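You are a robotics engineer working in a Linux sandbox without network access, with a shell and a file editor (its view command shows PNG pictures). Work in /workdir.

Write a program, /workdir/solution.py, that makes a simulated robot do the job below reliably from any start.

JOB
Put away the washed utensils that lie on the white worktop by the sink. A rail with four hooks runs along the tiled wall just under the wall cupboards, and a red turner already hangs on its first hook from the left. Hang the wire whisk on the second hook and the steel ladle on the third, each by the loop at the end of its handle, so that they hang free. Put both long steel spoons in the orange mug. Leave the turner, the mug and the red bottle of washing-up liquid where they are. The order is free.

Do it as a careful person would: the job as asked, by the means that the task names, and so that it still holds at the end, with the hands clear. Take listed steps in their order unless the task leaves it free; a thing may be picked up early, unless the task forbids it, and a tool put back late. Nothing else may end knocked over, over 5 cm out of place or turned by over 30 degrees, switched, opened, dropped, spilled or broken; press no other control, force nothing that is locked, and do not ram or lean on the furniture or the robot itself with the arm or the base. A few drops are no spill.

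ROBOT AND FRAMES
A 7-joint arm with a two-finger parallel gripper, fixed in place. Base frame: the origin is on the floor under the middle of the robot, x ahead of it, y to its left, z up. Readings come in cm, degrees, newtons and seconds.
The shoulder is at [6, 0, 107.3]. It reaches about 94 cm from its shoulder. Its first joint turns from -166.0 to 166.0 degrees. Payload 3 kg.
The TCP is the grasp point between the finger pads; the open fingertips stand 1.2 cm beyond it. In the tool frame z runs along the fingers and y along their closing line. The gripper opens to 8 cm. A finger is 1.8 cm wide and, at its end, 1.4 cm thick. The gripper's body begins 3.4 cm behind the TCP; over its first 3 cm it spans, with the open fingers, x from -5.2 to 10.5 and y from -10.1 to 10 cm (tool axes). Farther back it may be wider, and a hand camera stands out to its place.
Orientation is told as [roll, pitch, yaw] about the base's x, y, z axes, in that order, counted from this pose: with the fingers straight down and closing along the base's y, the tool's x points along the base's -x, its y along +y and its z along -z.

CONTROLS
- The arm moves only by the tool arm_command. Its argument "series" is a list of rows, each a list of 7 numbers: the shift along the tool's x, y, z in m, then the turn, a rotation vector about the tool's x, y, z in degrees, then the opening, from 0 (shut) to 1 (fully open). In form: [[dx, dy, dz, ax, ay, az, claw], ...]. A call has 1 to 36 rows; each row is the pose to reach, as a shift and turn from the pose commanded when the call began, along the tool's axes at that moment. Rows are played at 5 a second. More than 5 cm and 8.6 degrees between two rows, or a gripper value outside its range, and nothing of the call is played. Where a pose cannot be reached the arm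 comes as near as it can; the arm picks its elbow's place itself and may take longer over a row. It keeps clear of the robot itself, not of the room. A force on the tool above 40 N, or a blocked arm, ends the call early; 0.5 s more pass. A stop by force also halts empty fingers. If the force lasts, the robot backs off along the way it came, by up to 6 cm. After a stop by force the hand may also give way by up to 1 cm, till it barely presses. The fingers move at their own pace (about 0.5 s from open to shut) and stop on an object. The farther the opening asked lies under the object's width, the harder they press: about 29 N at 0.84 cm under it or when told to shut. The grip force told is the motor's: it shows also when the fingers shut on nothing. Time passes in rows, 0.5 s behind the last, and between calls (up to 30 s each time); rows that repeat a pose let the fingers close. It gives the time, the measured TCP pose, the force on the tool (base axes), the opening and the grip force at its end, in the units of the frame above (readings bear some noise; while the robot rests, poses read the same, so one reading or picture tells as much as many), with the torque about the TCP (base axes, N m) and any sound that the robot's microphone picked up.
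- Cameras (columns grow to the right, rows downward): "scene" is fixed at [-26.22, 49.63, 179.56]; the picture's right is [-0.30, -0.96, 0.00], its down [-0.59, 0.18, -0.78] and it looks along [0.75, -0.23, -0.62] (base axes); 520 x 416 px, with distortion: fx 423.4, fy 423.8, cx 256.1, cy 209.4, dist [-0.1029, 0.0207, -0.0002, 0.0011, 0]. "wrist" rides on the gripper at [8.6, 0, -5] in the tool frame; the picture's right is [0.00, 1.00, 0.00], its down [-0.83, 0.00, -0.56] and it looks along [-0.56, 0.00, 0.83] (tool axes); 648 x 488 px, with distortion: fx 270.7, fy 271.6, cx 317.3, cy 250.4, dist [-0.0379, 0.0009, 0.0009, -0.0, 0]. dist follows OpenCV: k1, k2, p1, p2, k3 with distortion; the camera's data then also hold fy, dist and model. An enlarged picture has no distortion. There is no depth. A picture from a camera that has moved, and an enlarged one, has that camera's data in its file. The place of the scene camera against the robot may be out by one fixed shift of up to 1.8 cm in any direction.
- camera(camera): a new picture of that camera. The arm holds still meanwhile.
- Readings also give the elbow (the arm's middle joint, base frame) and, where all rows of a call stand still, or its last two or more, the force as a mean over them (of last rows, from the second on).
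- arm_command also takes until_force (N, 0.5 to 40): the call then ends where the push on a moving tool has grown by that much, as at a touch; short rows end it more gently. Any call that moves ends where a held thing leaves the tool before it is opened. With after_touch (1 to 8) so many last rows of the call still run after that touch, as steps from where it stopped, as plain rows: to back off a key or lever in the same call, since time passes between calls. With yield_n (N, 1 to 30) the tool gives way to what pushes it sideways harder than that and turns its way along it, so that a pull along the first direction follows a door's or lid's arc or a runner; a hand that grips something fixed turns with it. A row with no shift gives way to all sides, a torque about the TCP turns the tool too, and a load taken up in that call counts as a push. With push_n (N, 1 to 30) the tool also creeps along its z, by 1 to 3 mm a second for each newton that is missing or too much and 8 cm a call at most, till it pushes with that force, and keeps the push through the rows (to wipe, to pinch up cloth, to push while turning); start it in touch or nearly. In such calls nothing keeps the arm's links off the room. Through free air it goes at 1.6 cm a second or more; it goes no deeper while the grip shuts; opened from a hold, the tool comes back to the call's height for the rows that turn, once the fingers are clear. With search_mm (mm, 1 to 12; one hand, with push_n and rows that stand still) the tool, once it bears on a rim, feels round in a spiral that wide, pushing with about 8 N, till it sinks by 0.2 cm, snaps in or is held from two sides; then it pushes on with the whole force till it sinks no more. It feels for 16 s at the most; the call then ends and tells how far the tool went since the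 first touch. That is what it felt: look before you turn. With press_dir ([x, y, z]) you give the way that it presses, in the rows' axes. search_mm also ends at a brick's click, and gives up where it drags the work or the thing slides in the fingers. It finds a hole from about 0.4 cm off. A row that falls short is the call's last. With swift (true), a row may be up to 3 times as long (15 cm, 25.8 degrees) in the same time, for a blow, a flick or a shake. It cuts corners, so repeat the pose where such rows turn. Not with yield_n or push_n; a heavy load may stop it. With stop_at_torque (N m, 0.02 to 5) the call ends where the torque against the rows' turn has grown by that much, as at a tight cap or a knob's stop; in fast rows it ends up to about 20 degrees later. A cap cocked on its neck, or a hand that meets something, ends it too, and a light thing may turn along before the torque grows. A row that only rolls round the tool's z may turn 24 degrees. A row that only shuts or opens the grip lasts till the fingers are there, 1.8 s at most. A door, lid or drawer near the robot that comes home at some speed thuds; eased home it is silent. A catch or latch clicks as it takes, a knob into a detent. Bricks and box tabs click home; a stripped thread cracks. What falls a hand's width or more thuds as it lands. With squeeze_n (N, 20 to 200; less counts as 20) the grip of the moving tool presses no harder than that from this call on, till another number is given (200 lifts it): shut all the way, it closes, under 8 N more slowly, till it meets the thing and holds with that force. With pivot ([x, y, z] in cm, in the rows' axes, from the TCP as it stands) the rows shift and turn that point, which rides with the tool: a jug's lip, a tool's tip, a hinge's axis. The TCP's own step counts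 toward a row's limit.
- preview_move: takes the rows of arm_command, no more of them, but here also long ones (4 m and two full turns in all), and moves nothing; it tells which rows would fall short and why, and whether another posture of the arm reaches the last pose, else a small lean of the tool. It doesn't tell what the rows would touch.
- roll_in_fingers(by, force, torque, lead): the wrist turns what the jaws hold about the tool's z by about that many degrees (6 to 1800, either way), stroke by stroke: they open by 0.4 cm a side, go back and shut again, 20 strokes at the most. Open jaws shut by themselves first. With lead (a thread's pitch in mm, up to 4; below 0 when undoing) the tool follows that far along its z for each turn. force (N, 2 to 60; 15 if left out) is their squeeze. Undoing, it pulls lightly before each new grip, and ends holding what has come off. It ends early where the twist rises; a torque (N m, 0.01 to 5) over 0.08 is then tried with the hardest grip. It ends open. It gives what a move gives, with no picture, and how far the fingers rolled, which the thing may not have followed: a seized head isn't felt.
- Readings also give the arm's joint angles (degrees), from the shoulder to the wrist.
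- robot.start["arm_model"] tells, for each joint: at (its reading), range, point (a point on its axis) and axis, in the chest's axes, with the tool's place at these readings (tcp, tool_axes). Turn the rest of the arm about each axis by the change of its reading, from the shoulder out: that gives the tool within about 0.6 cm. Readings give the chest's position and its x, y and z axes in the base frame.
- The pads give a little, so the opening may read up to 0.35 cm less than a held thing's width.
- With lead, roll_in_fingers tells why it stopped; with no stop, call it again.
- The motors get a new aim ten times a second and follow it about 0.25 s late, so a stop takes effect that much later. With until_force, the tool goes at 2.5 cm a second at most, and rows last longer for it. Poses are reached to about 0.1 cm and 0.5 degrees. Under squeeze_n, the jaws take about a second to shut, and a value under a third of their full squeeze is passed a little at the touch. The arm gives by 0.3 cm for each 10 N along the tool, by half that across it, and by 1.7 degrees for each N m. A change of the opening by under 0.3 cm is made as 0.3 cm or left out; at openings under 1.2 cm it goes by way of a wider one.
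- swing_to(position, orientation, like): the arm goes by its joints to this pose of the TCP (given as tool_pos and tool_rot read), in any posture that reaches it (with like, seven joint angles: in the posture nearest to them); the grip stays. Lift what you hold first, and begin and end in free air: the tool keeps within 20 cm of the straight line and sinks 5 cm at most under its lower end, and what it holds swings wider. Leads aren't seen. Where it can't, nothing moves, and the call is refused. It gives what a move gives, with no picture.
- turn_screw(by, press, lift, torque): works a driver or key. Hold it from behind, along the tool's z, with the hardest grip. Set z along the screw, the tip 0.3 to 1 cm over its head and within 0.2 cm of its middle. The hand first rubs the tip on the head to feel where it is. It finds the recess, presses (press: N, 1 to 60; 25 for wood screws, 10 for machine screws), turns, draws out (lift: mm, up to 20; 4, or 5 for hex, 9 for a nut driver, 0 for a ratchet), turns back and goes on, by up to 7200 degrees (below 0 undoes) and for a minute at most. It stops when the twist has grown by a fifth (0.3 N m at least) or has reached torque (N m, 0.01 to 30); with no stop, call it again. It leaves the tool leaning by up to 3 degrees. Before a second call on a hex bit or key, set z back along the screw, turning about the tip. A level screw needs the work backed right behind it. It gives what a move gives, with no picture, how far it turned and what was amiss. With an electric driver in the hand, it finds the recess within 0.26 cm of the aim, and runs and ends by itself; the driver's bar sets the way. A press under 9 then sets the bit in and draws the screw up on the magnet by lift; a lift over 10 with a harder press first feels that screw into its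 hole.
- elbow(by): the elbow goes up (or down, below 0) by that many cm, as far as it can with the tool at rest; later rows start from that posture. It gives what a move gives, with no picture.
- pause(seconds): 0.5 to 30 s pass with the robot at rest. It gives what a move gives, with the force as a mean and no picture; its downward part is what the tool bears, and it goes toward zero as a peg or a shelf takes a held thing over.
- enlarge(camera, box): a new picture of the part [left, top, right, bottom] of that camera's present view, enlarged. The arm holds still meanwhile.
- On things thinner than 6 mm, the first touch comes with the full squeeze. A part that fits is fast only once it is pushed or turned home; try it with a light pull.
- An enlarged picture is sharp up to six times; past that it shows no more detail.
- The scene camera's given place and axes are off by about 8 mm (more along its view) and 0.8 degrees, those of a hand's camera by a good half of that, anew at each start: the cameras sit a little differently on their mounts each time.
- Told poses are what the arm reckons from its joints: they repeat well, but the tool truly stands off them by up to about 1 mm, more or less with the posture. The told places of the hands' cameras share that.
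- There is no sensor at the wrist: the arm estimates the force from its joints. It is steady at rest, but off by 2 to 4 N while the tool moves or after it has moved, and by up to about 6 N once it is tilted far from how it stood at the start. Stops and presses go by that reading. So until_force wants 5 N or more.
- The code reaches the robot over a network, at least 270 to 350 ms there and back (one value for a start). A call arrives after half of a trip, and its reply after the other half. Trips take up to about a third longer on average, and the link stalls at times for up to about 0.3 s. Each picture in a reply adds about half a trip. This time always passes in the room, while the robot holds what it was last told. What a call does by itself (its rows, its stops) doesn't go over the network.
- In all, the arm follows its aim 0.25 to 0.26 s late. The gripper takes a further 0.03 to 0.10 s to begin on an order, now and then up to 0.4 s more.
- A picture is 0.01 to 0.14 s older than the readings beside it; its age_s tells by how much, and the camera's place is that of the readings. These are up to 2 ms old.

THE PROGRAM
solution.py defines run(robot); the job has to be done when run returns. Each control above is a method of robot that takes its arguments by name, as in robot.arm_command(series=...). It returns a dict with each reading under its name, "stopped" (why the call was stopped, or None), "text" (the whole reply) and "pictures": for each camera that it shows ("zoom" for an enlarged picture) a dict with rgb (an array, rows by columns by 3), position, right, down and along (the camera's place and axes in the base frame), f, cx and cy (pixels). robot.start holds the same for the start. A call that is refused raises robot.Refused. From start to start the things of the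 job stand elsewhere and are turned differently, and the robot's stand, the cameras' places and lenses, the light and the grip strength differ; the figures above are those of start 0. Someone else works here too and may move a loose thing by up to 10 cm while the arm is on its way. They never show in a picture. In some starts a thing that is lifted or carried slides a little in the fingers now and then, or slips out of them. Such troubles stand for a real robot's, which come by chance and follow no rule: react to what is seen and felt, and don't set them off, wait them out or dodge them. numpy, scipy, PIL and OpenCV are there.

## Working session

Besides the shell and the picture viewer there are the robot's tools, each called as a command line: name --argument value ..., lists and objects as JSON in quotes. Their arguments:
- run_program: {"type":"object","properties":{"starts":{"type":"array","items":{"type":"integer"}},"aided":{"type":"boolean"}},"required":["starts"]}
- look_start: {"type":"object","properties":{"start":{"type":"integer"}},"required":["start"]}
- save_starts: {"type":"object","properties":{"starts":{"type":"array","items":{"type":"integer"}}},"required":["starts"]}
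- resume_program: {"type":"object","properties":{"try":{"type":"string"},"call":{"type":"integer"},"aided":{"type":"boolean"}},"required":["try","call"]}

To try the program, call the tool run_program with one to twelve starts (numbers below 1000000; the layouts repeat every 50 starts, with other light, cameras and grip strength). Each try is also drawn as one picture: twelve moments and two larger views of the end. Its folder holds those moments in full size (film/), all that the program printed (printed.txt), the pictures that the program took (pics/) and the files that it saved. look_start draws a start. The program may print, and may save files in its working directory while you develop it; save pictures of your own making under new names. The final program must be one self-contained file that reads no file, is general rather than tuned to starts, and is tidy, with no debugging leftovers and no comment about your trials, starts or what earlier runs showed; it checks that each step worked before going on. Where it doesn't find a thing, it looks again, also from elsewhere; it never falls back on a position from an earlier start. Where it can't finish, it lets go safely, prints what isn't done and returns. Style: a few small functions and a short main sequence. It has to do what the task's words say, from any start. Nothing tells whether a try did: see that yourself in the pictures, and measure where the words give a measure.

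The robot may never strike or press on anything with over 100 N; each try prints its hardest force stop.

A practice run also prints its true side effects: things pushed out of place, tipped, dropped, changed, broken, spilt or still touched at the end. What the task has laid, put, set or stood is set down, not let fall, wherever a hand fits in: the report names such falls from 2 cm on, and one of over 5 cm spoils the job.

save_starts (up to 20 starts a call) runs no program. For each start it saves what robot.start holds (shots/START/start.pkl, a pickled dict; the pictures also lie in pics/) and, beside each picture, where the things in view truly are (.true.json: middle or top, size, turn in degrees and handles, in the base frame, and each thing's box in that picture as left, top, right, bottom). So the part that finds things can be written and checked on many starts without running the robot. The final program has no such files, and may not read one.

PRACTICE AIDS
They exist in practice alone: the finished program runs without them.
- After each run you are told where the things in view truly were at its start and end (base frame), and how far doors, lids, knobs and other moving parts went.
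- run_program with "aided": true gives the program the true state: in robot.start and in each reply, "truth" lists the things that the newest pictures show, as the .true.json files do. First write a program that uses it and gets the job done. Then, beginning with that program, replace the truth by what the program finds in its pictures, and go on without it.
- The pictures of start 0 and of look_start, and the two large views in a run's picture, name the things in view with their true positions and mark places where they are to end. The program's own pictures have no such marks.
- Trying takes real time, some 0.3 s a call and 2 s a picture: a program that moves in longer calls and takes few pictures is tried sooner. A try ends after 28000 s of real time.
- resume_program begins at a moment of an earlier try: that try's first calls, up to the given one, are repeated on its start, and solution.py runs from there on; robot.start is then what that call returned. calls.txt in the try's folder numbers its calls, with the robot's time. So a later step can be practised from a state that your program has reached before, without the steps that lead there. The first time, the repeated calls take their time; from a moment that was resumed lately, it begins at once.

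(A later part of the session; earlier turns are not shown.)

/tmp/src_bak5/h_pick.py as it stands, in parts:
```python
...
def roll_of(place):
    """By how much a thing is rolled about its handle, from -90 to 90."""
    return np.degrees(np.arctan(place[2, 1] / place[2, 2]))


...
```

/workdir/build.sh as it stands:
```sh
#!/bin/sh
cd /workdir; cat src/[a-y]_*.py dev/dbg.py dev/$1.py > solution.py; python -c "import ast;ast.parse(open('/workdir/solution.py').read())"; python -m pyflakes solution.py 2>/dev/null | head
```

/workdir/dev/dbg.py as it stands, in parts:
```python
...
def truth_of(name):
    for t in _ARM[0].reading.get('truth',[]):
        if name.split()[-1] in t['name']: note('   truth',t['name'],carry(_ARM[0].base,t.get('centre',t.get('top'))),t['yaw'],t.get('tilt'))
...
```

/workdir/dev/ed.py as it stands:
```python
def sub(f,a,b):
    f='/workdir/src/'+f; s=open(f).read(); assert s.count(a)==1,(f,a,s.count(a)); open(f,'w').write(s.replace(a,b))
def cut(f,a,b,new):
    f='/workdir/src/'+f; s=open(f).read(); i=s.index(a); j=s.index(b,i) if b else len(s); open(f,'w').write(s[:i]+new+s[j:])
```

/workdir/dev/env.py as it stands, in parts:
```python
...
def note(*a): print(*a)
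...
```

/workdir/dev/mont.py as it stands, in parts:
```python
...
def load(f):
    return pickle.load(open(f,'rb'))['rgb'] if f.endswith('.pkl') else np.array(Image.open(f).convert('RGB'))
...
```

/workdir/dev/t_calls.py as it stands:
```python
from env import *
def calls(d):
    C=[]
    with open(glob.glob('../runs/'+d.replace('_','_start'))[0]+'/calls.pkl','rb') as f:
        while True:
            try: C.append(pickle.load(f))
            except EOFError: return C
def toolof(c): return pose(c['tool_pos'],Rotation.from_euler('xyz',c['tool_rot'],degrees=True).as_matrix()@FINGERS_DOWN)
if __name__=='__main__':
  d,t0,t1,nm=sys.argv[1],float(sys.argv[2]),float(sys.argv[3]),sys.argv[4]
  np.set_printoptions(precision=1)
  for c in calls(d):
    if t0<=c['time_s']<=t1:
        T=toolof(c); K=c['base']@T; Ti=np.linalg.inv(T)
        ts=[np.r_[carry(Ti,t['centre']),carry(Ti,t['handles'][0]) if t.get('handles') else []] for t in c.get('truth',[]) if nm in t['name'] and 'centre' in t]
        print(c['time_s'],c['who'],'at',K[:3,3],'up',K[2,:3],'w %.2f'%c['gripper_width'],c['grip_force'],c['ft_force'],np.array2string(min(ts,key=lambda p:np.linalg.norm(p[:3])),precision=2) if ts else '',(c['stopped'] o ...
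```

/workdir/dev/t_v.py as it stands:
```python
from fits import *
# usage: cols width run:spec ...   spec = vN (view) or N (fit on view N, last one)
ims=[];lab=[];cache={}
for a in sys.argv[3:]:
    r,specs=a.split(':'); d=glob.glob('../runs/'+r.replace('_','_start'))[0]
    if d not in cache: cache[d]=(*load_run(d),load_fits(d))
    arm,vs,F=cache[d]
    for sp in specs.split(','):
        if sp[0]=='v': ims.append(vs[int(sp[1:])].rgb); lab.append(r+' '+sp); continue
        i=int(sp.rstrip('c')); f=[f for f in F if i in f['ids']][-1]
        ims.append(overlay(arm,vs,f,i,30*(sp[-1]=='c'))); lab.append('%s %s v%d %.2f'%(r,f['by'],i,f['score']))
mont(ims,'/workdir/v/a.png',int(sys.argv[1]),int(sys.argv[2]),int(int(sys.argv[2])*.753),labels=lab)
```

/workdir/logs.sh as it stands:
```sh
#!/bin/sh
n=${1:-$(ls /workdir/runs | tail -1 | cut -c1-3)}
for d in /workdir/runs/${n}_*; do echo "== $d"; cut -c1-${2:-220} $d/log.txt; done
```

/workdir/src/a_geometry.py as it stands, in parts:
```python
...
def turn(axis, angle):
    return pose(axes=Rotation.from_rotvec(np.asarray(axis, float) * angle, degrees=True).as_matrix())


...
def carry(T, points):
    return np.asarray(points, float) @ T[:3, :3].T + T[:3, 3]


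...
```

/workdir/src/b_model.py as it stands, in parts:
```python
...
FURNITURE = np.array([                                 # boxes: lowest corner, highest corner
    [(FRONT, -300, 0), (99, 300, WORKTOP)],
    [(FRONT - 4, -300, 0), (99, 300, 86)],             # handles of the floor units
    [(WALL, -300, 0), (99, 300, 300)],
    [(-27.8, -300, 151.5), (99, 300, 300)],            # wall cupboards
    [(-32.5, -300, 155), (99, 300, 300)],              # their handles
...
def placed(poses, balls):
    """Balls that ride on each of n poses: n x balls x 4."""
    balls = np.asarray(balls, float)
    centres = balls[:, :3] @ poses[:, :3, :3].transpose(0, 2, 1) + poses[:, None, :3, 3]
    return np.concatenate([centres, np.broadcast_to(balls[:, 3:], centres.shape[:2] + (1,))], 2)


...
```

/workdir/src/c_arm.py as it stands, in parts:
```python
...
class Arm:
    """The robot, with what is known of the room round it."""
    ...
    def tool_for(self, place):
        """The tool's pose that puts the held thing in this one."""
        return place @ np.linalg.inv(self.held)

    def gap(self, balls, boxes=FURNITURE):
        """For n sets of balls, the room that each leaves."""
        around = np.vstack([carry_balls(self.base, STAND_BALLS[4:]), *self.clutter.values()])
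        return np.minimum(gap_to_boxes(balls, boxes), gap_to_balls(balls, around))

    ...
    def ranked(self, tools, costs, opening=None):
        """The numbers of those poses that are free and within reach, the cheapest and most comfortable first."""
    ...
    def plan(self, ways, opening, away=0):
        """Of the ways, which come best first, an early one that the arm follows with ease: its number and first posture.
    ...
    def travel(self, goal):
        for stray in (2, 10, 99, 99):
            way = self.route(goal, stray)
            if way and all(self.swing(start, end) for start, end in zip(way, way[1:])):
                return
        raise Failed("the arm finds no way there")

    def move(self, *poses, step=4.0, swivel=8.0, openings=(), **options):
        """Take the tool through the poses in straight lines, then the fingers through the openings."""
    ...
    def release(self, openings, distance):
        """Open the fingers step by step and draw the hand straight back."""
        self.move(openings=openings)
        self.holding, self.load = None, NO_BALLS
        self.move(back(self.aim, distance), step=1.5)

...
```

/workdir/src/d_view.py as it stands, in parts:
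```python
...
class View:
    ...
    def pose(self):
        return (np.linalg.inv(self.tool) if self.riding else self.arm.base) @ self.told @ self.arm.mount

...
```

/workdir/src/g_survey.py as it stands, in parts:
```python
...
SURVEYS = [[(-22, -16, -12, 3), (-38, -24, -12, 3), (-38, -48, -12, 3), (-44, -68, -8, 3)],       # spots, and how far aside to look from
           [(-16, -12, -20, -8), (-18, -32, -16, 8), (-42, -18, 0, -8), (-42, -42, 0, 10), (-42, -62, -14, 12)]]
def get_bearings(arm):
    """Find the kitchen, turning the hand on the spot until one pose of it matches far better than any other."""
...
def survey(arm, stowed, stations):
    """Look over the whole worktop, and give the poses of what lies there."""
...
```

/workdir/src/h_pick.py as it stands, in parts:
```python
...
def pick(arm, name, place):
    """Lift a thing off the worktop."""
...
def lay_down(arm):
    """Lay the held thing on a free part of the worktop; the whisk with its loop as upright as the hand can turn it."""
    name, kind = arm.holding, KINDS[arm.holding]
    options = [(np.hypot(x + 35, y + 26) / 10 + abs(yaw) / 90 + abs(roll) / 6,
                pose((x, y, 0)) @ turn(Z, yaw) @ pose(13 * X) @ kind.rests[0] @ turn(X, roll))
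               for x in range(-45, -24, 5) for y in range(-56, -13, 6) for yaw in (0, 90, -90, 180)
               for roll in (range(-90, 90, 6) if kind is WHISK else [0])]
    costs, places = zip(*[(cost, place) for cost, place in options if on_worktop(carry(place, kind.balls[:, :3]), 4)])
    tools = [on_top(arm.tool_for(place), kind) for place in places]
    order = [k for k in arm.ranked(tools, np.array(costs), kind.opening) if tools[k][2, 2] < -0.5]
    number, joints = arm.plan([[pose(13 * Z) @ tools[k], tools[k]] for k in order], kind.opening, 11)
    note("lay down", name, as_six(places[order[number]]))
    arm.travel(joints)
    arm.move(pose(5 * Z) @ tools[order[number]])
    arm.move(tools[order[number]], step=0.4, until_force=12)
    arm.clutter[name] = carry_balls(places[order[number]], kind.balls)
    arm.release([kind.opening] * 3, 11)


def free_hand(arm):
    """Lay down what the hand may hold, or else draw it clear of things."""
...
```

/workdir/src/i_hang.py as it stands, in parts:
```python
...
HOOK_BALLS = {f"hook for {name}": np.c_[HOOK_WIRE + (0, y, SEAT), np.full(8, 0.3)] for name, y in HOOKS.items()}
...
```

```bash
cd /workdir && cut -c1-200 runs/032_start54/log.txt | tail -60; grep -n "" runs/032_start54/calls.txt | sed -n '1,5p'; wc -l runs/032_start5[46]/calls.txt
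```

```text
[999/1842] spot mug 0.62 [-32.17 -66.2 ] 163.13
[999/1847] spot ladle 0.37 [-47.33 -20.02] 179.63
[999/1851] spot ladle 0.38 [-47.2  -20.02] 179.39
[999/1855] spot second spoon 0.44 [-28.67 -19.67] 3.39
[999/1858] spot first spoon 0.45 [-42.89 -20.16] -179.78
[1040/1902] stands 1.10 -172.22 [ 0.03  0.2  -0.4  -0.    6.05  2.34] 84
[1053/1916] hangs whisk 0.72 85
[1076/1948] spot mug 0.65 [-32.22 -66.34] 163.25
[1076/1952] spot ladle 0.46 [-47.08 -20.82] -176.73
[1076/1956] spot ladle 0.45 [-47.01 -20.88] -176.28
[1076/1959] spot second spoon 0.29 [-45.15 -23.15] -174.67
[1076/1962] spot first spoon 0.29 [-45.16 -23.14] -174.76
[1100/1991] stands 1.05 -171.81 [ 0.39  0.12  0.11 -0.   -0.7   1.39] 90
[1139/2040] hook ladle 0.63 [ -0.1  -10.42 142.35] [91, 92]
[1150/2053] close ladle 0.58 [-1.71  0.91  0.16 -0.06 -0.   -0.68] 93
[1150/2053] end 0.38 1.00
[1152/2056] close ladle 0.66 [-0.76 -0.09  0.07 -0.03 -0.   -0.3 ] 94
[1152/2056] end -0.00 0.00
[1157/2061] down [ 0.02 -0.05  0.02  0.1   0.    0.03] [0.7, -0.6, -0.5] None
[1159/2064] grip 0.77 27.50
[1161/2066]    TRUE in hand pick [ 3.77 -3.56  0.49  9.14 -0.62  1.26] 
[1163/2070] FAILED the ladle is not between the fingers
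[1164/2072] lay down ladle [-22.  -26.   92.6   0.   -5.3   0. ]
[1193/2120] hangs whisk 0.75 95
[1221/2167] spot mug 0.57 [-32.29 -66.3 ] 159.83
[1221/2171] spot ladle 0.37 [-22.37 -25.6 ] 12.45
[1221/2176] spot mug 0.57 [-32.3  -66.31] 159.59
[1221/2181] spot ladle 0.37 [-19.28 -25.09] 12.18
[1221/2185] spot second spoon 0.30 [-40.96 -26.18] -175.65
[1221/2189] spot first spoon 0.31 [-41.41 -25.81] -177.52
[1254/2229] stands 1.02 -171.90 [ 0.15 -0.14  0.23  0.   -1.1   0.06] 101
[1269/2247] hangs whisk 0.70 102
[1287/2273] spot mug 0.63 [-32.21 -66.4 ] 163.16
[1287/2277] spot ladle 0.34 [-22.29 -26.03] -4.39
[1287/2281] spot ladle 0.34 [-22.23 -26.08] -4.53
[1287/2284] spot second spoon 0.34 [-40.87 -29.32] -172.63
[1287/2287] spot first spoon 0.34 [-40.87 -29.32] -172.67
[1310/2309] stands 1.24 -171.49 [ 0.34  0.11  0.05 -0.    1.11  1.65] 107
[1322/2322] hangs whisk 0.70 108
[1342/2350] spot mug 0.54 [-32.14 -66.35] 158.66
[1342/2355] spot ladle 0.40 [-22.33 -25.78] 11.79
[1342/2359] spot mug 0.53 [-32.19 -66.38] 157.38
[1342/2365] spot ladle 0.40 [-22.33 -25.78] 11.80
[1342/2369] spot second spoon 0.32 [-41.45 -25.9 ] -177.34
[1342/2373] spot first spoon 0.31 [-40.81 -29.39] -172.72
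[1377/2407] stands 0.99 -173.65 [ 0.2   0.13 -0.06 -0.    1.99  1.31] 114
[1391/2425] hangs whisk 0.75 115
[1409/2455] spot mug 0.62 [-32.24 -66.33] 163.24
[1409/2459] spot ladle 0.36 [-22.68 -25.61] 11.49
[1409/2463] spot ladle 0.36 [-22.67 -25.62] 11.42
[1409/2466] spot second spoon 0.33 [-40.9  -29.31] -172.67
[1409/2469] spot first spoon 0.33 [-40.95 -29.3 ] -172.82
[1433/2495] stands 1.14 -171.93 [ 0.18 -0.01  0.16  0.    2.94  1.3 ] 120
[1446/2513] hangs whisk 0.73 121
[1466/2547] spot mug 0.61 [-32.14 -66.25] 163.92
[1466/2552] spot ladle 0.38 [-22.35 -25.7 ] 12.01
[1466/2557] spot ladle 0.38 [-22.33 -25.7 ] 12.03
[1466/2561] spot second spoon 0.33 [-41.02 -26.19] -175.55
[1466/2565] spot first spoon 0.32 [-40.87 -26.34] -174.97
[1497/2600] stands 0.99 -173.41 [ 0.05  0.    0.09  0.   -0.84  0.34] 127
1:1 0.3 s camera
2:2 3.5 s arm_command
3:3 5.4 s swing_to
4:4 7.0 s swing_to
5:5 8.5 s swing_to
  757 runs/032_start54/calls.txt
  721 runs/032_start56/calls.txt
 1478 total
```

```bash
cd /workdir/dev; export OMP_NUM_THREADS=1 OPENBLAS_NUM_THREADS=1; V=1 python dry.py 13 14 1 3 > /tmp/o1 & V=1 python dry.py 23 24 1 3 > /tmp/o2;  wait; V=1 python dry.py 7 8 1 3 > /tmp/o3; tail -22 /tmp/o1 | cut -c1-250; echo; tail -32 /tmp/o2 | cut -c1-250; echo; cat /tmp/o3 | cut -c1-250; python - <<'EOF'
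import pickle,numpy as np
np.set_printoptions(precision=1,suppress=True,linewidth=200)
P,b=pickle.load(open('lastP.pkl','rb'))
for n,T in P.items(): print(n,T[:3,3],np.degrees(np.arctan2(T[1,0],T[0,0])),np.degrees(np.arctan2(T[2,1],T[2,2])))
print(b)
EOF
```

```text
down [-0. -0. -0.  0. -0. -0.] 0 None
grip 1.14 0
plan 2 [array([ 79., -66.,  44.]), array([ 77., -68.,  41.])] [39.69 25.64  2.27 79.48 96.86 86.14 94.44]
lowered 0 [0.11 0.97 0.29] 0 touch expected 0.5131643091530287
swung 0 None
hangs ladle 1.0 0
down [-0. -0. -0.  0. -0.  0.] 0 None
grip 0.82 0
mug plan (240, 24, 30) 2 [  23.48  -31.16   -6.61  142.34  -40.85   56.31 -100.98]
lowered 0 0.0011182548719830265 0 None 0.82
stands 1 -119.99663232990741 [  -7.59   -8.11   10.99 -101.82    4.84  -63.62] 0
slide first spoon [-2.3   1.93  0.  ] [ -9.     0.     0.98 127.28 127.28   0.  ] 0
slid 0 None
down [-0. -0. -0. -0. -0.  0.] 0 None
grip 0.82 0
mug plan (255, 24, 0) 0 [-27.01 -24.73  41.86 130.01 -20.1   60.81 -96.23]
lowered 0 0.0036721875205643073 0 None 0.82
stands 1 -138.82437536829036 [  -8.7    -6.16   13.08 -117.78    3.64  -73.6 ] 0
hangs whisk 1.0 0
hangs ladle 1.0 0
stands 1 -138.82437536829036 [  -8.7    -6.16   13.08 -117.78    3.64  -73.6 ] 0
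13  19s 273 calls OK {'free_hand': np.float64(-2.5), 'swing_to': np.float64(-2.5)} ['slide first spoon']

loop 1 [-22.64 -13.01  91.98] -26.93441420228693 
down [-0.  0. -0.  0. -0. -0.] 0 None
grip 2.08 0
plan 0 [array([-85., -41.,   3.]), array([-65., -76., -22.])] [  93.49    9.15    2.37   91.56 -109.61   42.1  -134.01]
hook again 1 [0. 0. 0.] 
lowered 0 [-1.4  0.   1. ] 0 None
tug [-1.55 -0.08  0.92] 0 touch
swung 0 None
hangs whisk 1.0 0
hook ladle 1 [  0.  -10.  142.3] 
down [-0. -0. -0.  0. -0. -0.] 0 None
grip 1.14 0
plan 0 [array([ 87., -66.,  29.]), array([ 70., -74.,  34.])] [ 55.38  32.66  27.28  74.25  91.19  86.77 106.28]
lowered 0 [0.12 0.94 0.35] 0 touch expected 0.6301520352184837
swung 0 None
hangs ladle 1.0 0
down [ 0.  0. -0. -0.  0. -0.] 0 None
grip 0.82 0
mug plan (150, 24, 60) 7 [ 52.59  13.69  12.14  88.89 -32.5   96.71 -57.25]
lowered 0 4.044126637836598e-05 0 None 0.82
stands 1 150.00103676349906 [ -9.2    4.68  14.02 127.25   2.8   79.51] 0
slide second spoon [-3.   5.2  0. ] [ -14.31    0.31    1.22 -157.19   65.11   27.72] 15
slid 0 None
down [-0.  0. -0. -0. -0. -0.] 0 None
grip 0.82 0
mug plan (135, 24, 60) 7 [ 54.91  25.09   7.92  71.32 -29.58 107.37 -49.95]
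lowered 0 5.588005929269002e-05 0 None 0.82
stands 1 168.64633522212273 [ -9.71   1.84  14.96 143.04   1.17  89.38] 0
hangs whisk 1.0 0
hangs ladle 1.0 0
stands 1 168.64633522212273 [ -9.71   1.84  14.96 143.04   1.17  89.38] 0
23  15s 238 calls OK {'free_hand': np.float64(-4.0), 'swing_to': np.float64(-2.7)} ['short in free_hand', 'FAILED the arm stopped: short of its aim', 'slide second spoon']

hook whisk 1 [  0.    0.  142.3] 
loop 1 [-37.93 -20.32  91.98] 52.032555330424536 
down [ 0.  0. -0.  0.  0. -0.] 0 None
grip 2.08 0
FAILED the arm can't get there
lay down whisk [-17.   -20.    91.98   6.     4.1   -0.21]
hangs whisk 0.0 0
hangs whisk 0.0 0
down [-0.  0. -0. -0.  0.  0.] 0 None
grip 0.82 0
mug plan (285, 24, 90) 46 [-19.71 -41.49  -7.27 147.14  31.33  75.13  83.52]
lowered 0 0.0008331497137419319 0 None 0.82
stands 1 -77.67548484099582 [ -4.46  -9.15   5.09 -65.92   6.73 -41.19] 0
down [-0. -0. -0. -0. -0.  0.] 0 None
grip 0.82 0
mug plan (285, 15, 90) 42 [-19.4  -42.89  -7.39 148.22  31.17  74.29  85.27]
lowered 0 0.000905944101333489 0 None 0.82
stands 1 -74.99577664452974 [ -4.26  -9.04   4.72 -63.65   6.82 -39.77] 0
FAILED the arm can't get there
stands 1 -74.99577664452974 [ -4.26  -9.04   4.72 -63.65   6.82 -39.77] 0
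FAILED the arm can't get there
stands 1 -74.99577664452974 [ -4.26  -9.04   4.72 -63.65   6.82 -39.77] 0
FAILED the arm can't get there
stands 1 -74.99577664452974 [ -4.26  -9.04   4.72 -63.65   6.82 -39.77] 0
7  35s 247 calls ['first spoon', 'second spoon'] {'free_hand': np.float64(-0.0), 'swing_to': np.float64(-0.0)} ["FAILED the arm can't get there", 'lay down whisk', "FAILED the arm can't get there", "FAILED the arm can't get there", "FAILED the arm ca
first spoon [-35.4 -47.9  91.3] -28.000000000000004 0.0
mug [-45.7 -72.9 100.3] 64.0 0.0
whisk [-37.9 -20.3  92. ] -173.0 52.032555330424536
ladle [-22.1 -24.   92.6] -5.81353709964777e-16 0.0
second spoon [-30.2 -31.2  91.3] 86.99999999999999 0.0
[[  0.7   0.7   0.  -81.7]
 [ -0.7   0.7  -0.  -43.7]
 [  0.    0.    1.    0. ]
 [  0.    0.    0.    1. ]]
```

```bash
cd /workdir/dev && cat > /tmp/e7.py <<'EOF'
from ed import *
sub('h_pick.py','''    order = [k for k in arm.ranked(tools, np.array(costs), kind.opening) if''','''    costs = costs + 8 * np.exp(-arm.gap(placed(np.array(places), kind.balls), FURNITURE[2:]) / 3)
    order = [k for k in arm.ranked(tools, costs, kind.opening) if''')
EOF
PYTHONPATH=. python /tmp/e7.py; cat > drop.py <<'EOF'

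def run(robot):
    arm=Arm(robot); get_bearings(arm); arm.clutter.update(HOOK_BALLS)
    sign=1 if arm.base[1,3]>-25 else -1
    for k, roll in enumerate((45,-60,85,-110,70,0)):
        try:
            free_hand(arm)
            places=survey(arm,{},SURVEYS[k%2]); truth_of('ladle')
            if 'ladle' not in places: continue
            note('ROLL',roll_of(places['ladle']))
            pick(arm,'ladle',places.pop('ladle'))
            if not roll: break
            ways=[]
            for h in (98,101,104,107,110):
              for yaw in (0,20,-20,45,-45):
                tool=arm.tool_for(pose((-33,-27,h))@turn(Z,yaw)@turn(X,sign*roll)@pose(15*X))
                ways.append([pose(6*Z)@tool,tool])
            ways=[ways[i] for i in arm.ranked([w[1] for w in ways],np.arange(len(ways))/2,3)]
            n,joints=arm.plan(ways,3,5); arm.travel(joints); arm.move(ways[n][1])
            note('DROP',sign*roll,(arm.tool@arm.held)[:3,3])
            arm.release([3,3,3],5)
        except (Failed, robot.Refused) as trouble:
            note("FAILED", trouble)
EOF
cd ..; ./build.sh drop
```

```text
(no output)
```

run_program --starts '[66,67]' --aided true

```text
start 66: the program ran to its end; ended at 710 s after 291 calls; force stops 0; side effects: none; picture: runs/033_start66/film.png
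truly, at the start (base frame, cm): long spoon middle [48.6, 14.8, 91.2], turned -134.0 degrees; mug middle [59.7, -8.7, 95.6], turned -113.0 degrees; whisk middle [30.4, 40.3, 93.7], turned -135.0 degrees; ladle middle [38.2, 32.5, 95.4], turned -135.0 degrees; long spoon middle [46.3, 20.2, 91.2], turned -135.0 degrees
truly, at the end (base frame, cm): long spoon middle [48.6, 14.8, 91.2], turned -134.0 degrees; mug middle [59.7, -8.7, 95.6], turned -113.0 degrees; whisk middle [30.4, 40.3, 93.7], turned -135.0 degrees; ladle middle [43.1, 29.9, 95.0], turned 179.0 degrees; long spoon middle [46.3, 20.2, 91.2], turned -135.0 degrees; food waste dryer start key middle [67.4, 20.0, 98.0], slid to -0.0 (shut 0.0, open 0.2); washing-up liquid middle [71.4, 46.0, 102.2], turned -45.0 degrees; food waste dryer stop key middle [71.0, 16.5, 98.0], slid to -0.0 (shut 0.0, open 0.2); food waste dryer middle [77.1, 26.2, 101.0], turned -45.0 degrees; waste dryer lid middle [76.9, 26.0, 113.8], turned to -0.0 degrees (shut 0.0, open 95.0)
truly, parts that move: waste dryer lid turns from 0 (shut) to 95 (open) degrees: -0 at the start, -0 to -0 on the way, -0 at the end; food waste dryer start key slides from 0 (shut) to 2 (open) mm: -0 at the start, -0 to -0 on the way, -0 at the end; purifier temperature dial turns from 0 (shut) to 120 (open) degrees: -0 at the start, -0 to -0 on the way, -0 at the end; purifier half cup key slides from 0 (shut) to 2 (open) mm: -0 at the start, -0 to -0 on the way, -0 at the end; purifier full cup key slides from 0 (shut) to 2 (open) mm: -0 at the start, -0 to -0 on the way, -0 at the end; hot water unlock key slides from 0 (shut) to 2 (open) mm: -0 at the start, -0 to -0 on the way, -0 at the end; food waste dryer stop key slides from 0 (shut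) to 2 (open) mm: -0 at the start, -0 to -0 on the way, -0 at the end; left kitchen cupboard door turns from 0 (shut) to 94 (open) degrees: 0 at the start, 0 to 0 on the way, 0 at the end

start 67: the program ran to its end; ended at 701 s after 302 calls; force stops 0; side effects: none; picture: runs/033_start67/film.png
truly, at the start (base frame, cm): long spoon middle [55.8, 7.8, 91.2], turned -135.0 degrees; mug middle [71.7, -6.5, 95.6], turned 106.0 degrees; whisk middle [45.3, 43.6, 93.7], turned -124.0 degrees; second utensil rail hook top [54.1, 68.2, 142.5], turned -45.0 degrees; ladle middle [45.3, 25.5, 95.4], turned -135.0 degrees; third utensil rail hook top [61.2, 61.2, 142.5], turned -45.0 degrees; long spoon middle [48.8, 5.9, 91.2], turned 39.0 degrees
truly, at the end (base frame, cm): long spoon middle [55.8, 7.8, 91.2], turned -135.0 degrees; mug middle [71.7, -6.5, 95.6], turned 106.0 degrees; whisk middle [45.3, 43.6, 93.7], turned -124.0 degrees; second utensil rail hook top [54.1, 68.2, 142.5], turned -45.0 degrees; ladle middle [51.7, 24.3, 95.0], turned -156.0 degrees; third utensil rail hook top [61.2, 61.2, 142.5], turned -45.0 degrees; long spoon middle [48.8, 5.9, 91.2], turned 39.0 degrees; food waste dryer start key middle [74.5, 13.0, 98.0], slid to -0.0 (shut 0.0, open 0.2); washing-up liquid middle [78.5, 38.9, 102.2], turned -45.0 degrees; food waste dryer stop key middle [78.0, 9.4, 98.0], slid to -0.0 (shut 0.0, open 0.2); food waste dryer middle [84.1, 19.1, 101.0], turned -45.0 degrees; waste dryer lid middle [84.0, 18.9, 113.8], turned to -0.0 degrees (shut 0.0, open 95.0)
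truly, parts that move: tap spout turns from 0 (shut) to 60 (open) degrees: 0 at the start, 0 to 0 on the way, 0 at the end; waste dryer lid turns from 0 (shut) to 95 (open) degrees: -0 at the start, -0 to -0 on the way, -0 at the end; food waste dryer start key slides from 0 (shut) to 2 (open) mm: -0 at the start, -0 to -0 on the way, -0 at the end; purifier temperature dial turns from 0 (shut) to 120 (open) degrees: -0 at the start, -0 to -0 on the way, -0 at the end; food waste dryer stop key slides from 0 (shut) to 2 (open) mm: -0 at the start, -0 to -0 on the way, -0 at the end; purifier half cup key slides from 0 (shut) to 2 (open) mm: -0 at the start, -0 to -0 on the way, -0 at the end; purifier full cup key slides from 0 (shut) to 2 (open) mm: -0 at the start, -0 to -0 on the way, -0 at the end; hot water unlock key slides from 0 (shut) to 2 (open) mm: -0 at the start, -0 to -0 on the way, -0 at the end
```

```bash
cd /workdir; ./logs.sh 033 190 | grep -v "spot mug\|spot first\|spot second\|spot whisk\|kitchen"
```

```text
== /workdir/runs/033_start66
[21/54] spot ladle 0.56 [-22.17 -24.24] -0.03
[21/72] spot ladle 0.56 [-22.17 -24.24] -0.01
[21/72]    truth ladle [-36.45 -24.26  95.4 ] -135.00 0
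[21/72] ROLL 0.00
[71/152] close ladle 0.92 [ 0.41 -0.17 -0.04 -0.   -0.   -0.05] 0.00 5
[76/160] close ladle 0.76 [-0.   -0.06  0.   -0.    0.   -0.05] 0.00 6
[81/170] down [ 0.01 -0.04 -0.04 -0.    0.1   0.04] [-0.3, 0.0, 0.4] None
[83/173] grip 1.18 19.90
[84/177]    TRUE in hand pick [ 2.14 -0.16 -3.26  8.09 -0.09 -1.61] 
[86/183]    TRUE in hand pick [ 1.05 -0.07 -3.57  7.2   0.   -3.5 ] [-1.09  0.09 -0.3  -0.88  0.09 -1.89]
[86/185] held ladle 0.93 [ -0.    -0.06  -0.47   0.   -28.39  -0.19] 1.19 7
[95/206] DROP 45 [-22.44 -37.62  97.94]
[96/210]    TRUE in hand run [3.57 4.21 0.36 9.73 4.09 0.08] [2.52 4.28 3.93 2.53 4.09 3.58]
[129/282] spot ladle 0.57 [-22.1  -36.76] -42.68
[129/305] spot ladle 0.57 [-22.11 -36.77] -42.69
[129/305]    truth ladle [-34.01 -28.59  95.  ] -175.00 32
[129/305] ROLL 30.00
[165/367] close ladle 0.90 [ 0.41 -0.36  0.17 -0.06 -0.4  -0.69] 30.00 13
[176/385] righted [-1.5, 0.0, 3.8] None [ 0.06 -0.01  0.19]
[181/399] close ladle 0.86 [-0.01 -0.25  0.   30.02  1.05  0.02] 30.00 14
[191/417] righted [-0.9, 0.4, 5.2] None [0.03 0.09 0.17]
[196/432] close ladle 0.82 [-0.05  0.1   0.   30.09  1.26  0.79] 30.00 15
[207/451] righted [0.2, -0.1, 3.7] None [-0.    0.05  0.17]
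[213/466] close ladle 0.87 [ 0.11 -0.46 -0.01 29.98  0.91 -0.51] 30.00 16
[224/485] righted [-0.4, 0.1, 3.5] None [0.01 0.07 0.18]
[227/492] FAILED the ladle will not lie on its handle
[249/547] spot ladle 0.55 [-22.54 -37.31] -43.84
[249/565] spot ladle 0.55 [-22.56 -37.38] -44.07
[249/565]    truth ladle [-34.17 -28.89  95.  ] -177.00 32
[249/565] ROLL 30.00
[285/625] close ladle 0.83 [ 0.49 -0.48  0.23 -0.1  -0.63 -1.1 ] 30.00 21
[296/645] righted [-2.4, 0.6, 3.6] None [0.06 0.04 0.19]
[302/660] close ladle 0.81 [-0.11  0.09  0.01 30.09  1.26  0.79] 30.00 22
[313/679] righted [-1.7, 0.4, 4.1] None [0.07 0.03 0.17]
[319/694] close ladle 0.84 [ 0.   -0.43 -0.   29.99  0.94 -0.41] 30.00 23
[329/712] righted [-1.7, 1.7, 3.0] None [0.02 0.08 0.17]
[335/727] close ladle 0.84 [ 0.03  0.05 -0.   30.08  1.22  0.64] 30.00 24
[346/745] righted [-0.7, 0.4, 2.7] None [0.05 0.08 0.16]
[349/752] FAILED the ladle will not lie on its handle
[370/811] spot ladle 0.54 [-22.65 -37.42] -44.23
[370/834] spot ladle 0.54 [-22.96 -37.81] -45.55
[370/834]    truth ladle [-34.5  -29.11  95.  ] -178.00 32
[370/834] ROLL 30.00
[410/900] close ladle 0.84 [ 0.29 -0.33  0.17 -0.06 -0.39 -0.67] 30.00 30
[420/919] righted [-1.0, 0.6, 3.7] None [0.04 0.11 0.16]
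[425/933] close ladle 0.88 [ 0.    0.4  -0.   30.13  1.39  1.29] 30.00 31
[436/952] righted [-1.6, 1.3, 3.6] None [0.06 0.06 0.17]
[442/968] close ladle 0.84 [-0.02 -0.51  0.   29.98  0.91 -0.51] 30.00 32
[454/988] righted [-0.8, 0.2, 3.2] None [0.07 0.02 0.18]
[458/1002] close ladle 0.87 [ 0.07 -0.16 -0.01 30.04  1.1   0.18] 30.00 33
[469/1020] righted [-1.7, 0.5, 3.5] None [0.07 0.06 0.18]
[472/1027] FAILED the ladle will not lie on its handle
[489/1072] spot ladle 0.55 [-23.06 -38.  ] -45.65
[489/1089] spot ladle 0.54 [-23.08 -37.96] -45.72
[489/1093]    truth ladle [-34.5  -29.23  95.  ] -179.00 32
[489/1093] ROLL 30.00
[524/1145] close ladle 0.87 [ 0.34 -0.48  0.25 -0.1  -0.65 -1.12] 30.00 38
[536/1162] righted [-0.8, 0.8, 4.6] None [0.1  0.01 0.2 ]
[541/1174] close ladle 0.81 [-0.02  0.06  0.   30.08  1.23  0.7 ] 30.00 39
[551/1188] righted [0.3, 0.5, 3.7] None [ 0.08 -0.02  0.18]
[557/1199] close ladle 0.85 [ 0.06 -0.38 -0.01 29.99  0.96 -0.33] 30.00 40
[568/1215] righted [-1.0, -0.6, 2.9] None [0.03 0.07 0.18]
[573/1228] close ladle 0.80 [-0.03  0.    0.   30.07  1.19  0.54] 30.00 41
[584/1243] righted [-0.7, 0.5, 4.4] None [0.06 0.05 0.17]
[587/1248] FAILED the ladle will not lie on its handle
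[610/1301] spot ladle 0.59 [-23.51 -38.47] -47.85
[610/1324] spot ladle 0.59 [-23.51 -38.47] -47.86
[610/1330]    truth ladle [-34.7  -29.33  95.  ] 180.00 32
[610/1330] ROLL 30.00
[648/1385] close ladle 0.81 [ 0.26 -0.22  0.11 -0.01 -0.09 -0.15] 30.00 47
[658/1400] righted [-0.8, 0.8, 4.5] None [0.05 0.04 0.17]
[664/1413] close ladle 0.88 [-0.02  0.08  0.   30.07  1.19  0.52] 30.00 48
[676/1429] righted [-0.7, 0.5, 3.1] None [0.02 0.06 0.17]
[680/1441] close ladle 0.81 [ 0.05 -0.37 -0.   30.01  1.01 -0.13] 30.00 49
[691/1455] righted [-1.8, 1.3, 5.4] None [0.06 0.02 0.16]
[696/1467] close ladle 0.87 [ 0.03  0.05 -0.   30.06  1.18  0.48] 30.00 50
[707/1482] righted [-1.2, 0.6, 5.1] None [0.04 0.07 0.15]
[710/1487] FAILED the ladle will not lie on its handle
== /workdir/runs/033_start67
[21/51] spot ladle 0.66 [-22.23 -24.35] -0.38
[21/63]    truth ladle [-36.27 -24.03  95.4 ] -135.00 0
[21/63] ROLL 0.00
[71/143] close ladle 0.87 [ 0.53 -0.11 -0.05 -0.02  0.   -0.26] 0.00 5
[76/151] close ladle 0.98 [-0.    0.13  0.    0.05  0.    0.55] 0.00 6
[81/158] down [-0.01  0.01 -0.03 -0.01  0.1   0.23] [-1.9, 1.4, 2.9] None
[82/162] grip 1.16 41.60
[84/165]    TRUE in hand pick [ 2.99 -0.2  -2.91  8.52 -0.09 -0.07] 
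[86/173] held ladle 1.31 [ 0.   -0.11  0.16  0.    0.01  0.05] 1.16 7
[91/186] DROP 45 [-18.89 -32.06  98.07]
[93/190]    TRUE in hand run [3.46 3.6  1.95 9.04 3.74 4.64] [0.47 3.8  4.86 0.52 3.83 4.71]
[119/252] spot ladle 0.64 [-18.94 -31.13] -20.77
[119/268]    truth ladle [-33.03 -28.44  95.  ] -152.00 32
[119/268] ROLL 54.00
[159/328] close ladle 0.93 [  0.31  -0.19   0.33 -23.97  -1.95   2.35] 30.00 13
[169/346] righted [-1.0, -0.4, 5.9] None [0.   0.02 0.22]
[174/360] close ladle 0.97 [ 0.05 -0.08 -0.   30.05  1.14  0.35] 30.00 14
[185/377] righted [-1.1, 2.6, 7.1] None [0.05 0.03 0.24]
[190/391] close ladle 0.99 [-0.02 -0.08  0.   30.05  1.14  0.35] 30.00 15
[200/409] righted [-2.3, 1.4, 6.5] None [0.08 0.04 0.22]
[205/424] close ladle 0.98 [ 0.05 -0.13 -0.   30.04  1.12  0.26] 30.00 16
[215/441] righted [0.3, 1.2, 6.4] None [0.08 0.03 0.23]
[219/449] FAILED the ladle will not lie on its handle
[234/491] spot ladle 0.59 [-18.68 -31.83] -20.49
[234/508] spot ladle 0.59 [-18.68 -31.83] -20.49
[234/513]    truth ladle [-32.87 -28.55  95.  ] -153.00 32
[234/513] ROLL 30.00
[271/571] close ladle 0.98 [-0.11 -0.15  0.09 -0.06 -0.41 -0.72] 30.00 21
[282/591] righted [1.6, 1.2, 5.9] None [0.03 0.07 0.22]
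[287/605] close ladle 0.98 [ 0.06 -0.08 -0.01 30.06  1.16  0.42] 30.00 22
[298/624] righted [-2.2, 0.7, 6.9] None [0.07 0.07 0.23]
[303/638] close ladle 0.98 [-0.    0.01  0.   30.07  1.21  0.61] 30.00 23
[315/657] righted [-0.3, 1.6, 8.1] None [0.07 0.02 0.22]
[320/671] close ladle 0.97 [ 0.08 -0.13 -0.01 30.04  1.1   0.19] 30.00 24
[331/691] righted [-0.9, -1.4, 8.4] None [0.03 0.04 0.22]
[334/698] FAILED the ladle will not lie on its handle
[353/749] spot ladle 0.61 [-18.85 -31.62] -21.87
[353/765]    truth ladle [-32.88 -28.8   95.  ] -153.00 32
[353/765] ROLL 54.00
[390/824] close ladle 0.95 [  0.44  -0.29   0.47 -23.99  -2.13   2.15] 30.00 30
[400/842] righted [-0.5, 2.7, 7.6] None [0.06 0.05 0.27]
[405/856] close ladle 0.95 [ 0.01 -0.16 -0.   30.04  1.11  0.25] 30.00 31
[417/876] righted [-2.7, 1.7, 6.1] None [0.05 0.04 0.25]
[422/890] close ladle 0.98 [ 0.03 -0.12 -0.   30.05  1.12  0.28] 30.00 32
[433/910] righted [-2.6, 0.7, 7.2] None [0.06 0.03 0.22]
[438/926] close ladle 0.97 [ 0.08 -0.06 -0.01 30.05  1.13  0.32] 30.00 33
[449/943] righted [-3.3, -0.2, 10.6] None [0.05 0.04 0.24]
[452/951] FAILED the ladle will not lie on its handle
[481/1017] spot ladle 0.63 [-18.78 -32.51] -21.99
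[481/1034]    truth ladle [-32.98 -28.76  95.  ] -154.00 32
[481/1034] ROLL 30.00
[516/1091] close ladle 1.00 [-0.08 -0.08  0.06 -0.05 -0.3  -0.53] 30.00 38
[528/1107] righted [-2.9, 1.7, 7.8] None [0.04 0.04 0.22]
[533/1118] close ladle 0.98 [ 0.05 -0.1  -0.   30.05  1.12  0.28] 30.00 39
[544/1136] righted [-1.0, 1.6, 7.8] None [0.07 0.02 0.21]
[550/1147] close ladle 0.94 [-0.4  -0.1   0.04 30.07  1.19  0.52] 30.00 40
[561/1162] righted [-0.2, 0.0, 5.0] None [0.05 0.02 0.19]
[566/1173] close ladle 0.95 [ 0.44 -0.28 -0.04 30.01  1.01 -0.14] 30.00 41
[577/1187] righted [-2.2, 0.8, 8.0] None [0.07 0.03 0.23]
[580/1192] FAILED the ladle will not lie on its handle
[602/1243] spot ladle 0.62 [-18.88 -33.  ] -24.07
[602/1259]    truth ladle [-32.79 -29.24  95.  ] -156.00 32
[602/1259] ROLL 30.00
[640/1308] close ladle 0.89 [ 0.16 -0.22  0.11 -0.01 -0.05 -0.09] 30.00 47
[651/1324] righted [-0.4, 2.0, 9.2] None [0.04 0.05 0.22]
[656/1334] close ladle 0.96 [ 0.16 -0.05 -0.01 30.06  1.17  0.46] 30.00 48
[666/1349] righted [-2.5, -0.8, 9.3] None [0.07 0.03 0.22]
[671/1362] close ladle 0.95 [ 0.1  -0.06 -0.01 30.06  1.16  0.44] 30.00 49
[682/1377] righted [-1.1, 0.8, 7.5] None [0.03 0.06 0.23]
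[687/1388] close ladle 0.98 [-0.03 -0.01  0.   30.06  1.18  0.49] 30.00 50
[698/1404] righted [-3.5, 0.3, 8.9] None [0.02 0.01 0.22]
[701/1409] FAILED the ladle will not lie on its handle
```

```bash
cd /workdir/dev; cat > t_tilt.py <<'EOF'
from t_calls import *
d,t0,t1=sys.argv[1],float(sys.argv[2]),float(sys.argv[3])
for c in calls(d):
    if t0<=c['time_s']<=t1:
        K=c['base']@toolof(c); t=[t for t in c.get('truth',[]) if 'ladle' in t['name'] and 'centre' in t]
        print(c['time_s'],c['who'],'tip',carry(K,1.2*Z),'w %.2f'%c['gripper_width'],c['ft_force'],*([carry(c['base'],t[0]['centre']),carry(c['base'],t[0]['handles'][0]),t[0]['yaw'],t[0].get('tilt')] if t else []))
EOF
python t_tilt.py 033_66 163 192; python t_tilt.py 033_67 157 176;  python t_tilt.py 033_67 80 95
```

```text
164.0 come_over tip [-29.92 -32.38 109.14] w 7.99 [0.3, -0.9, 0.5] [-34.01 -28.59  95.  ] [-28.92 -31.28  92.7 ] -175.0 32
165.4 come_over tip [-26.87 -32.37 103.55] w 7.99 [-0.3, -0.2, 0.9] [-34.01 -28.59  95.  ] [-28.92 -31.28  92.7 ] -175.0 32
170.0 right_ladle tip [-34.72 -25.87 100.28] w 7.99 [0.2, -0.5, 1.4] [-34.01 -28.59  95.  ] [-28.92 -31.28  92.7 ] -175.0 32
171.7 right_ladle tip [-34.71 -25.9  100.28] w 0.00 [0.0, -0.5, 1.1] [-34.01 -28.59  95.  ] [-28.92 -31.28  92.7 ] -175.0 32
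173.0 right_ladle tip [-34.72 -25.99  93.79] w 0.00 [0.3, 0.0, 1.0] [-34.01 -28.59  95.  ] [-28.92 -31.28  92.7 ] -175.0 32
176.0 right_ladle tip [-34.48 -25.77  91.98] w 0.00 [-1.5, 0.0, 3.8] [-33.45 -27.89  95.3 ] [-28.7  -31.06  92.7 ] -175.0 18
179.3 right_ladle tip [-34.54 -25.8  103.82] w 7.99 [-0.2, -0.7, -0.5] [-34.08 -28.66  95.  ] [-28.99 -31.35  92.7 ] -175.0 32
181.0 come_over tip [-26.64 -32.83 103.55] w 7.99 [-0.3, -0.2, 0.8] [-34.08 -28.66  95.  ] [-28.99 -31.35  92.7 ] -175.0 32
185.4 right_ladle tip [-34.77 -26.01 100.32] w 7.99 [-1.2, -1.1, 1.0] [-34.08 -28.66  95.  ] [-28.99 -31.35  92.7 ] -175.0 32
187.1 right_ladle tip [-34.76 -25.99 100.29] w 0.00 [-1.0, -1.3, 0.8] [-34.08 -28.66  95.  ] [-28.99 -31.35  92.7 ] -175.0 32
188.4 right_ladle tip [-34.78 -26.01  93.79] w 0.00 [-0.5, -0.1, 0.1] [-34.08 -28.66  95.  ] [-28.99 -31.35  92.7 ] -175.0 32
191.4 right_ladle tip [-34.59 -25.74  91.96] w 0.00 [-0.9, 0.4, 5.2] [-33.52 -27.96  95.3 ] [-28.78 -31.13  92.7 ] -176.0 18
157.3 come_over tip [-27.72 -31.27 107.53] w 7.96 [0.6, -0.5, 3.0] [-33.03 -28.44  95.  ] [-27.23 -28.85  92.7 ] -152.0 32
158.7 come_over tip [-25.52 -28.61 104.13] w 7.96 [-0.3, 1.4, 2.2] [-33.03 -28.44  95.  ] [-27.23 -28.85  92.7 ] -152.0 32
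163.3 right_ladle tip [-34.91 -26.09 100.28] w 7.96 [1.1, 1.3, 3.1] [-33.03 -28.44  95.  ] [-27.23 -28.85  92.7 ] -152.0 32
165.0 right_ladle tip [-34.9  -26.09 100.27] w 0.00 [1.3, 1.2, 2.9] [-33.03 -28.44  95.  ] [-27.23 -28.85  92.7 ] -152.0 32
166.2 right_ladle tip [-34.9  -26.15  93.81] w 0.00 [0.2, -0.7, 3.5] [-33.03 -28.44  95.  ] [-27.23 -28.85  92.7 ] -152.0 32
169.2 right_ladle tip [-34.79 -25.84  92.01] w 0.00 [-1.0, -0.4, 5.9] [-32.68 -27.52  95.3 ] [-27.16 -28.5   92.7 ] -152.0 18
172.5 right_ladle tip [-34.79 -25.83 103.79] w 8.00 [1.0, 1.3, 1.5] [-33.03 -28.44  95.  ] [-27.23 -28.85  92.7 ] -152.0 32
174.1 come_over tip [-24.76 -29.3  103.6 ] w 8.00 [-1.3, -0.6, 2.5] [-33.03 -28.44  95.  ] [-27.23 -28.85  92.7 ] -152.0 32
80.7 close_on tip [-39.17 -24.3   91.14] w 2.93 [-1.9, 1.4, 2.9] [-36.27 -24.03  95.4 ] [-30.76 -24.17  92.7 ] -135.0 0
82.3 close_on tip [-39.18 -24.31  91.15] w 1.16 [-1.9, 1.1, 3.0] [-36.34 -24.1   95.4 ] [-30.76 -24.31  92.7 ] -135.0 0
83.7 pick tip [-39.22 -24.35  93.06] w 1.16 [-2.0, 2.0, 1.1] [-36.41 -24.17  97.3 ] [-30.76 -24.31  94.7 ] -135.0 0
85.8 pick tip [-39.21 -24.36 104.12] w 1.16 [1.6, 0.5, -0.5] [-36.41 -24.17 108.3 ] [-30.76 -24.31 105.7 ] -135.0 0
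88.5 run tip [-37.67 -24.74 104.77] w 1.16 [0.1, -0.4, -0.9] [-35.07 -26.65 108.7 ] [-29.41 -26.51 106.3 ] -143.0 23
90.2 run tip [-35.43 -26.04 104.1 ] w 1.16 [1.2, 1.3, 0.9] [-33.31 -29.69 107.  ] [-27.58 -29.48 104.7 ] -151.0 45
91.4 run tip [-35.32 -25.96  98.13] w 1.16 [2.9, 1.0, -0.3] [-33.16 -29.55 101.1 ] [-27.51 -29.41  98.8 ] -151.0 45
93.0 run tip [-35.37 -26.09  98.09] w 2.96 [2.9, 1.0, 0.5] [-32.81 -29.05  94.9 ] [-27.01 -29.05  92.7 ] -152.0 41
94.7 run tip [-36.34 -29.46 101.65] w 2.96 [0.9, 1.6, 0.9] [-32.74 -28.41  95.  ] [-26.94 -28.84  92.7 ] -152.0 32
```

```bash
cd /workdir/dev; python t_v.py 2 800 033_67:5,13,14,12 2>&1 | tail -3
```

```text
(no output)
```

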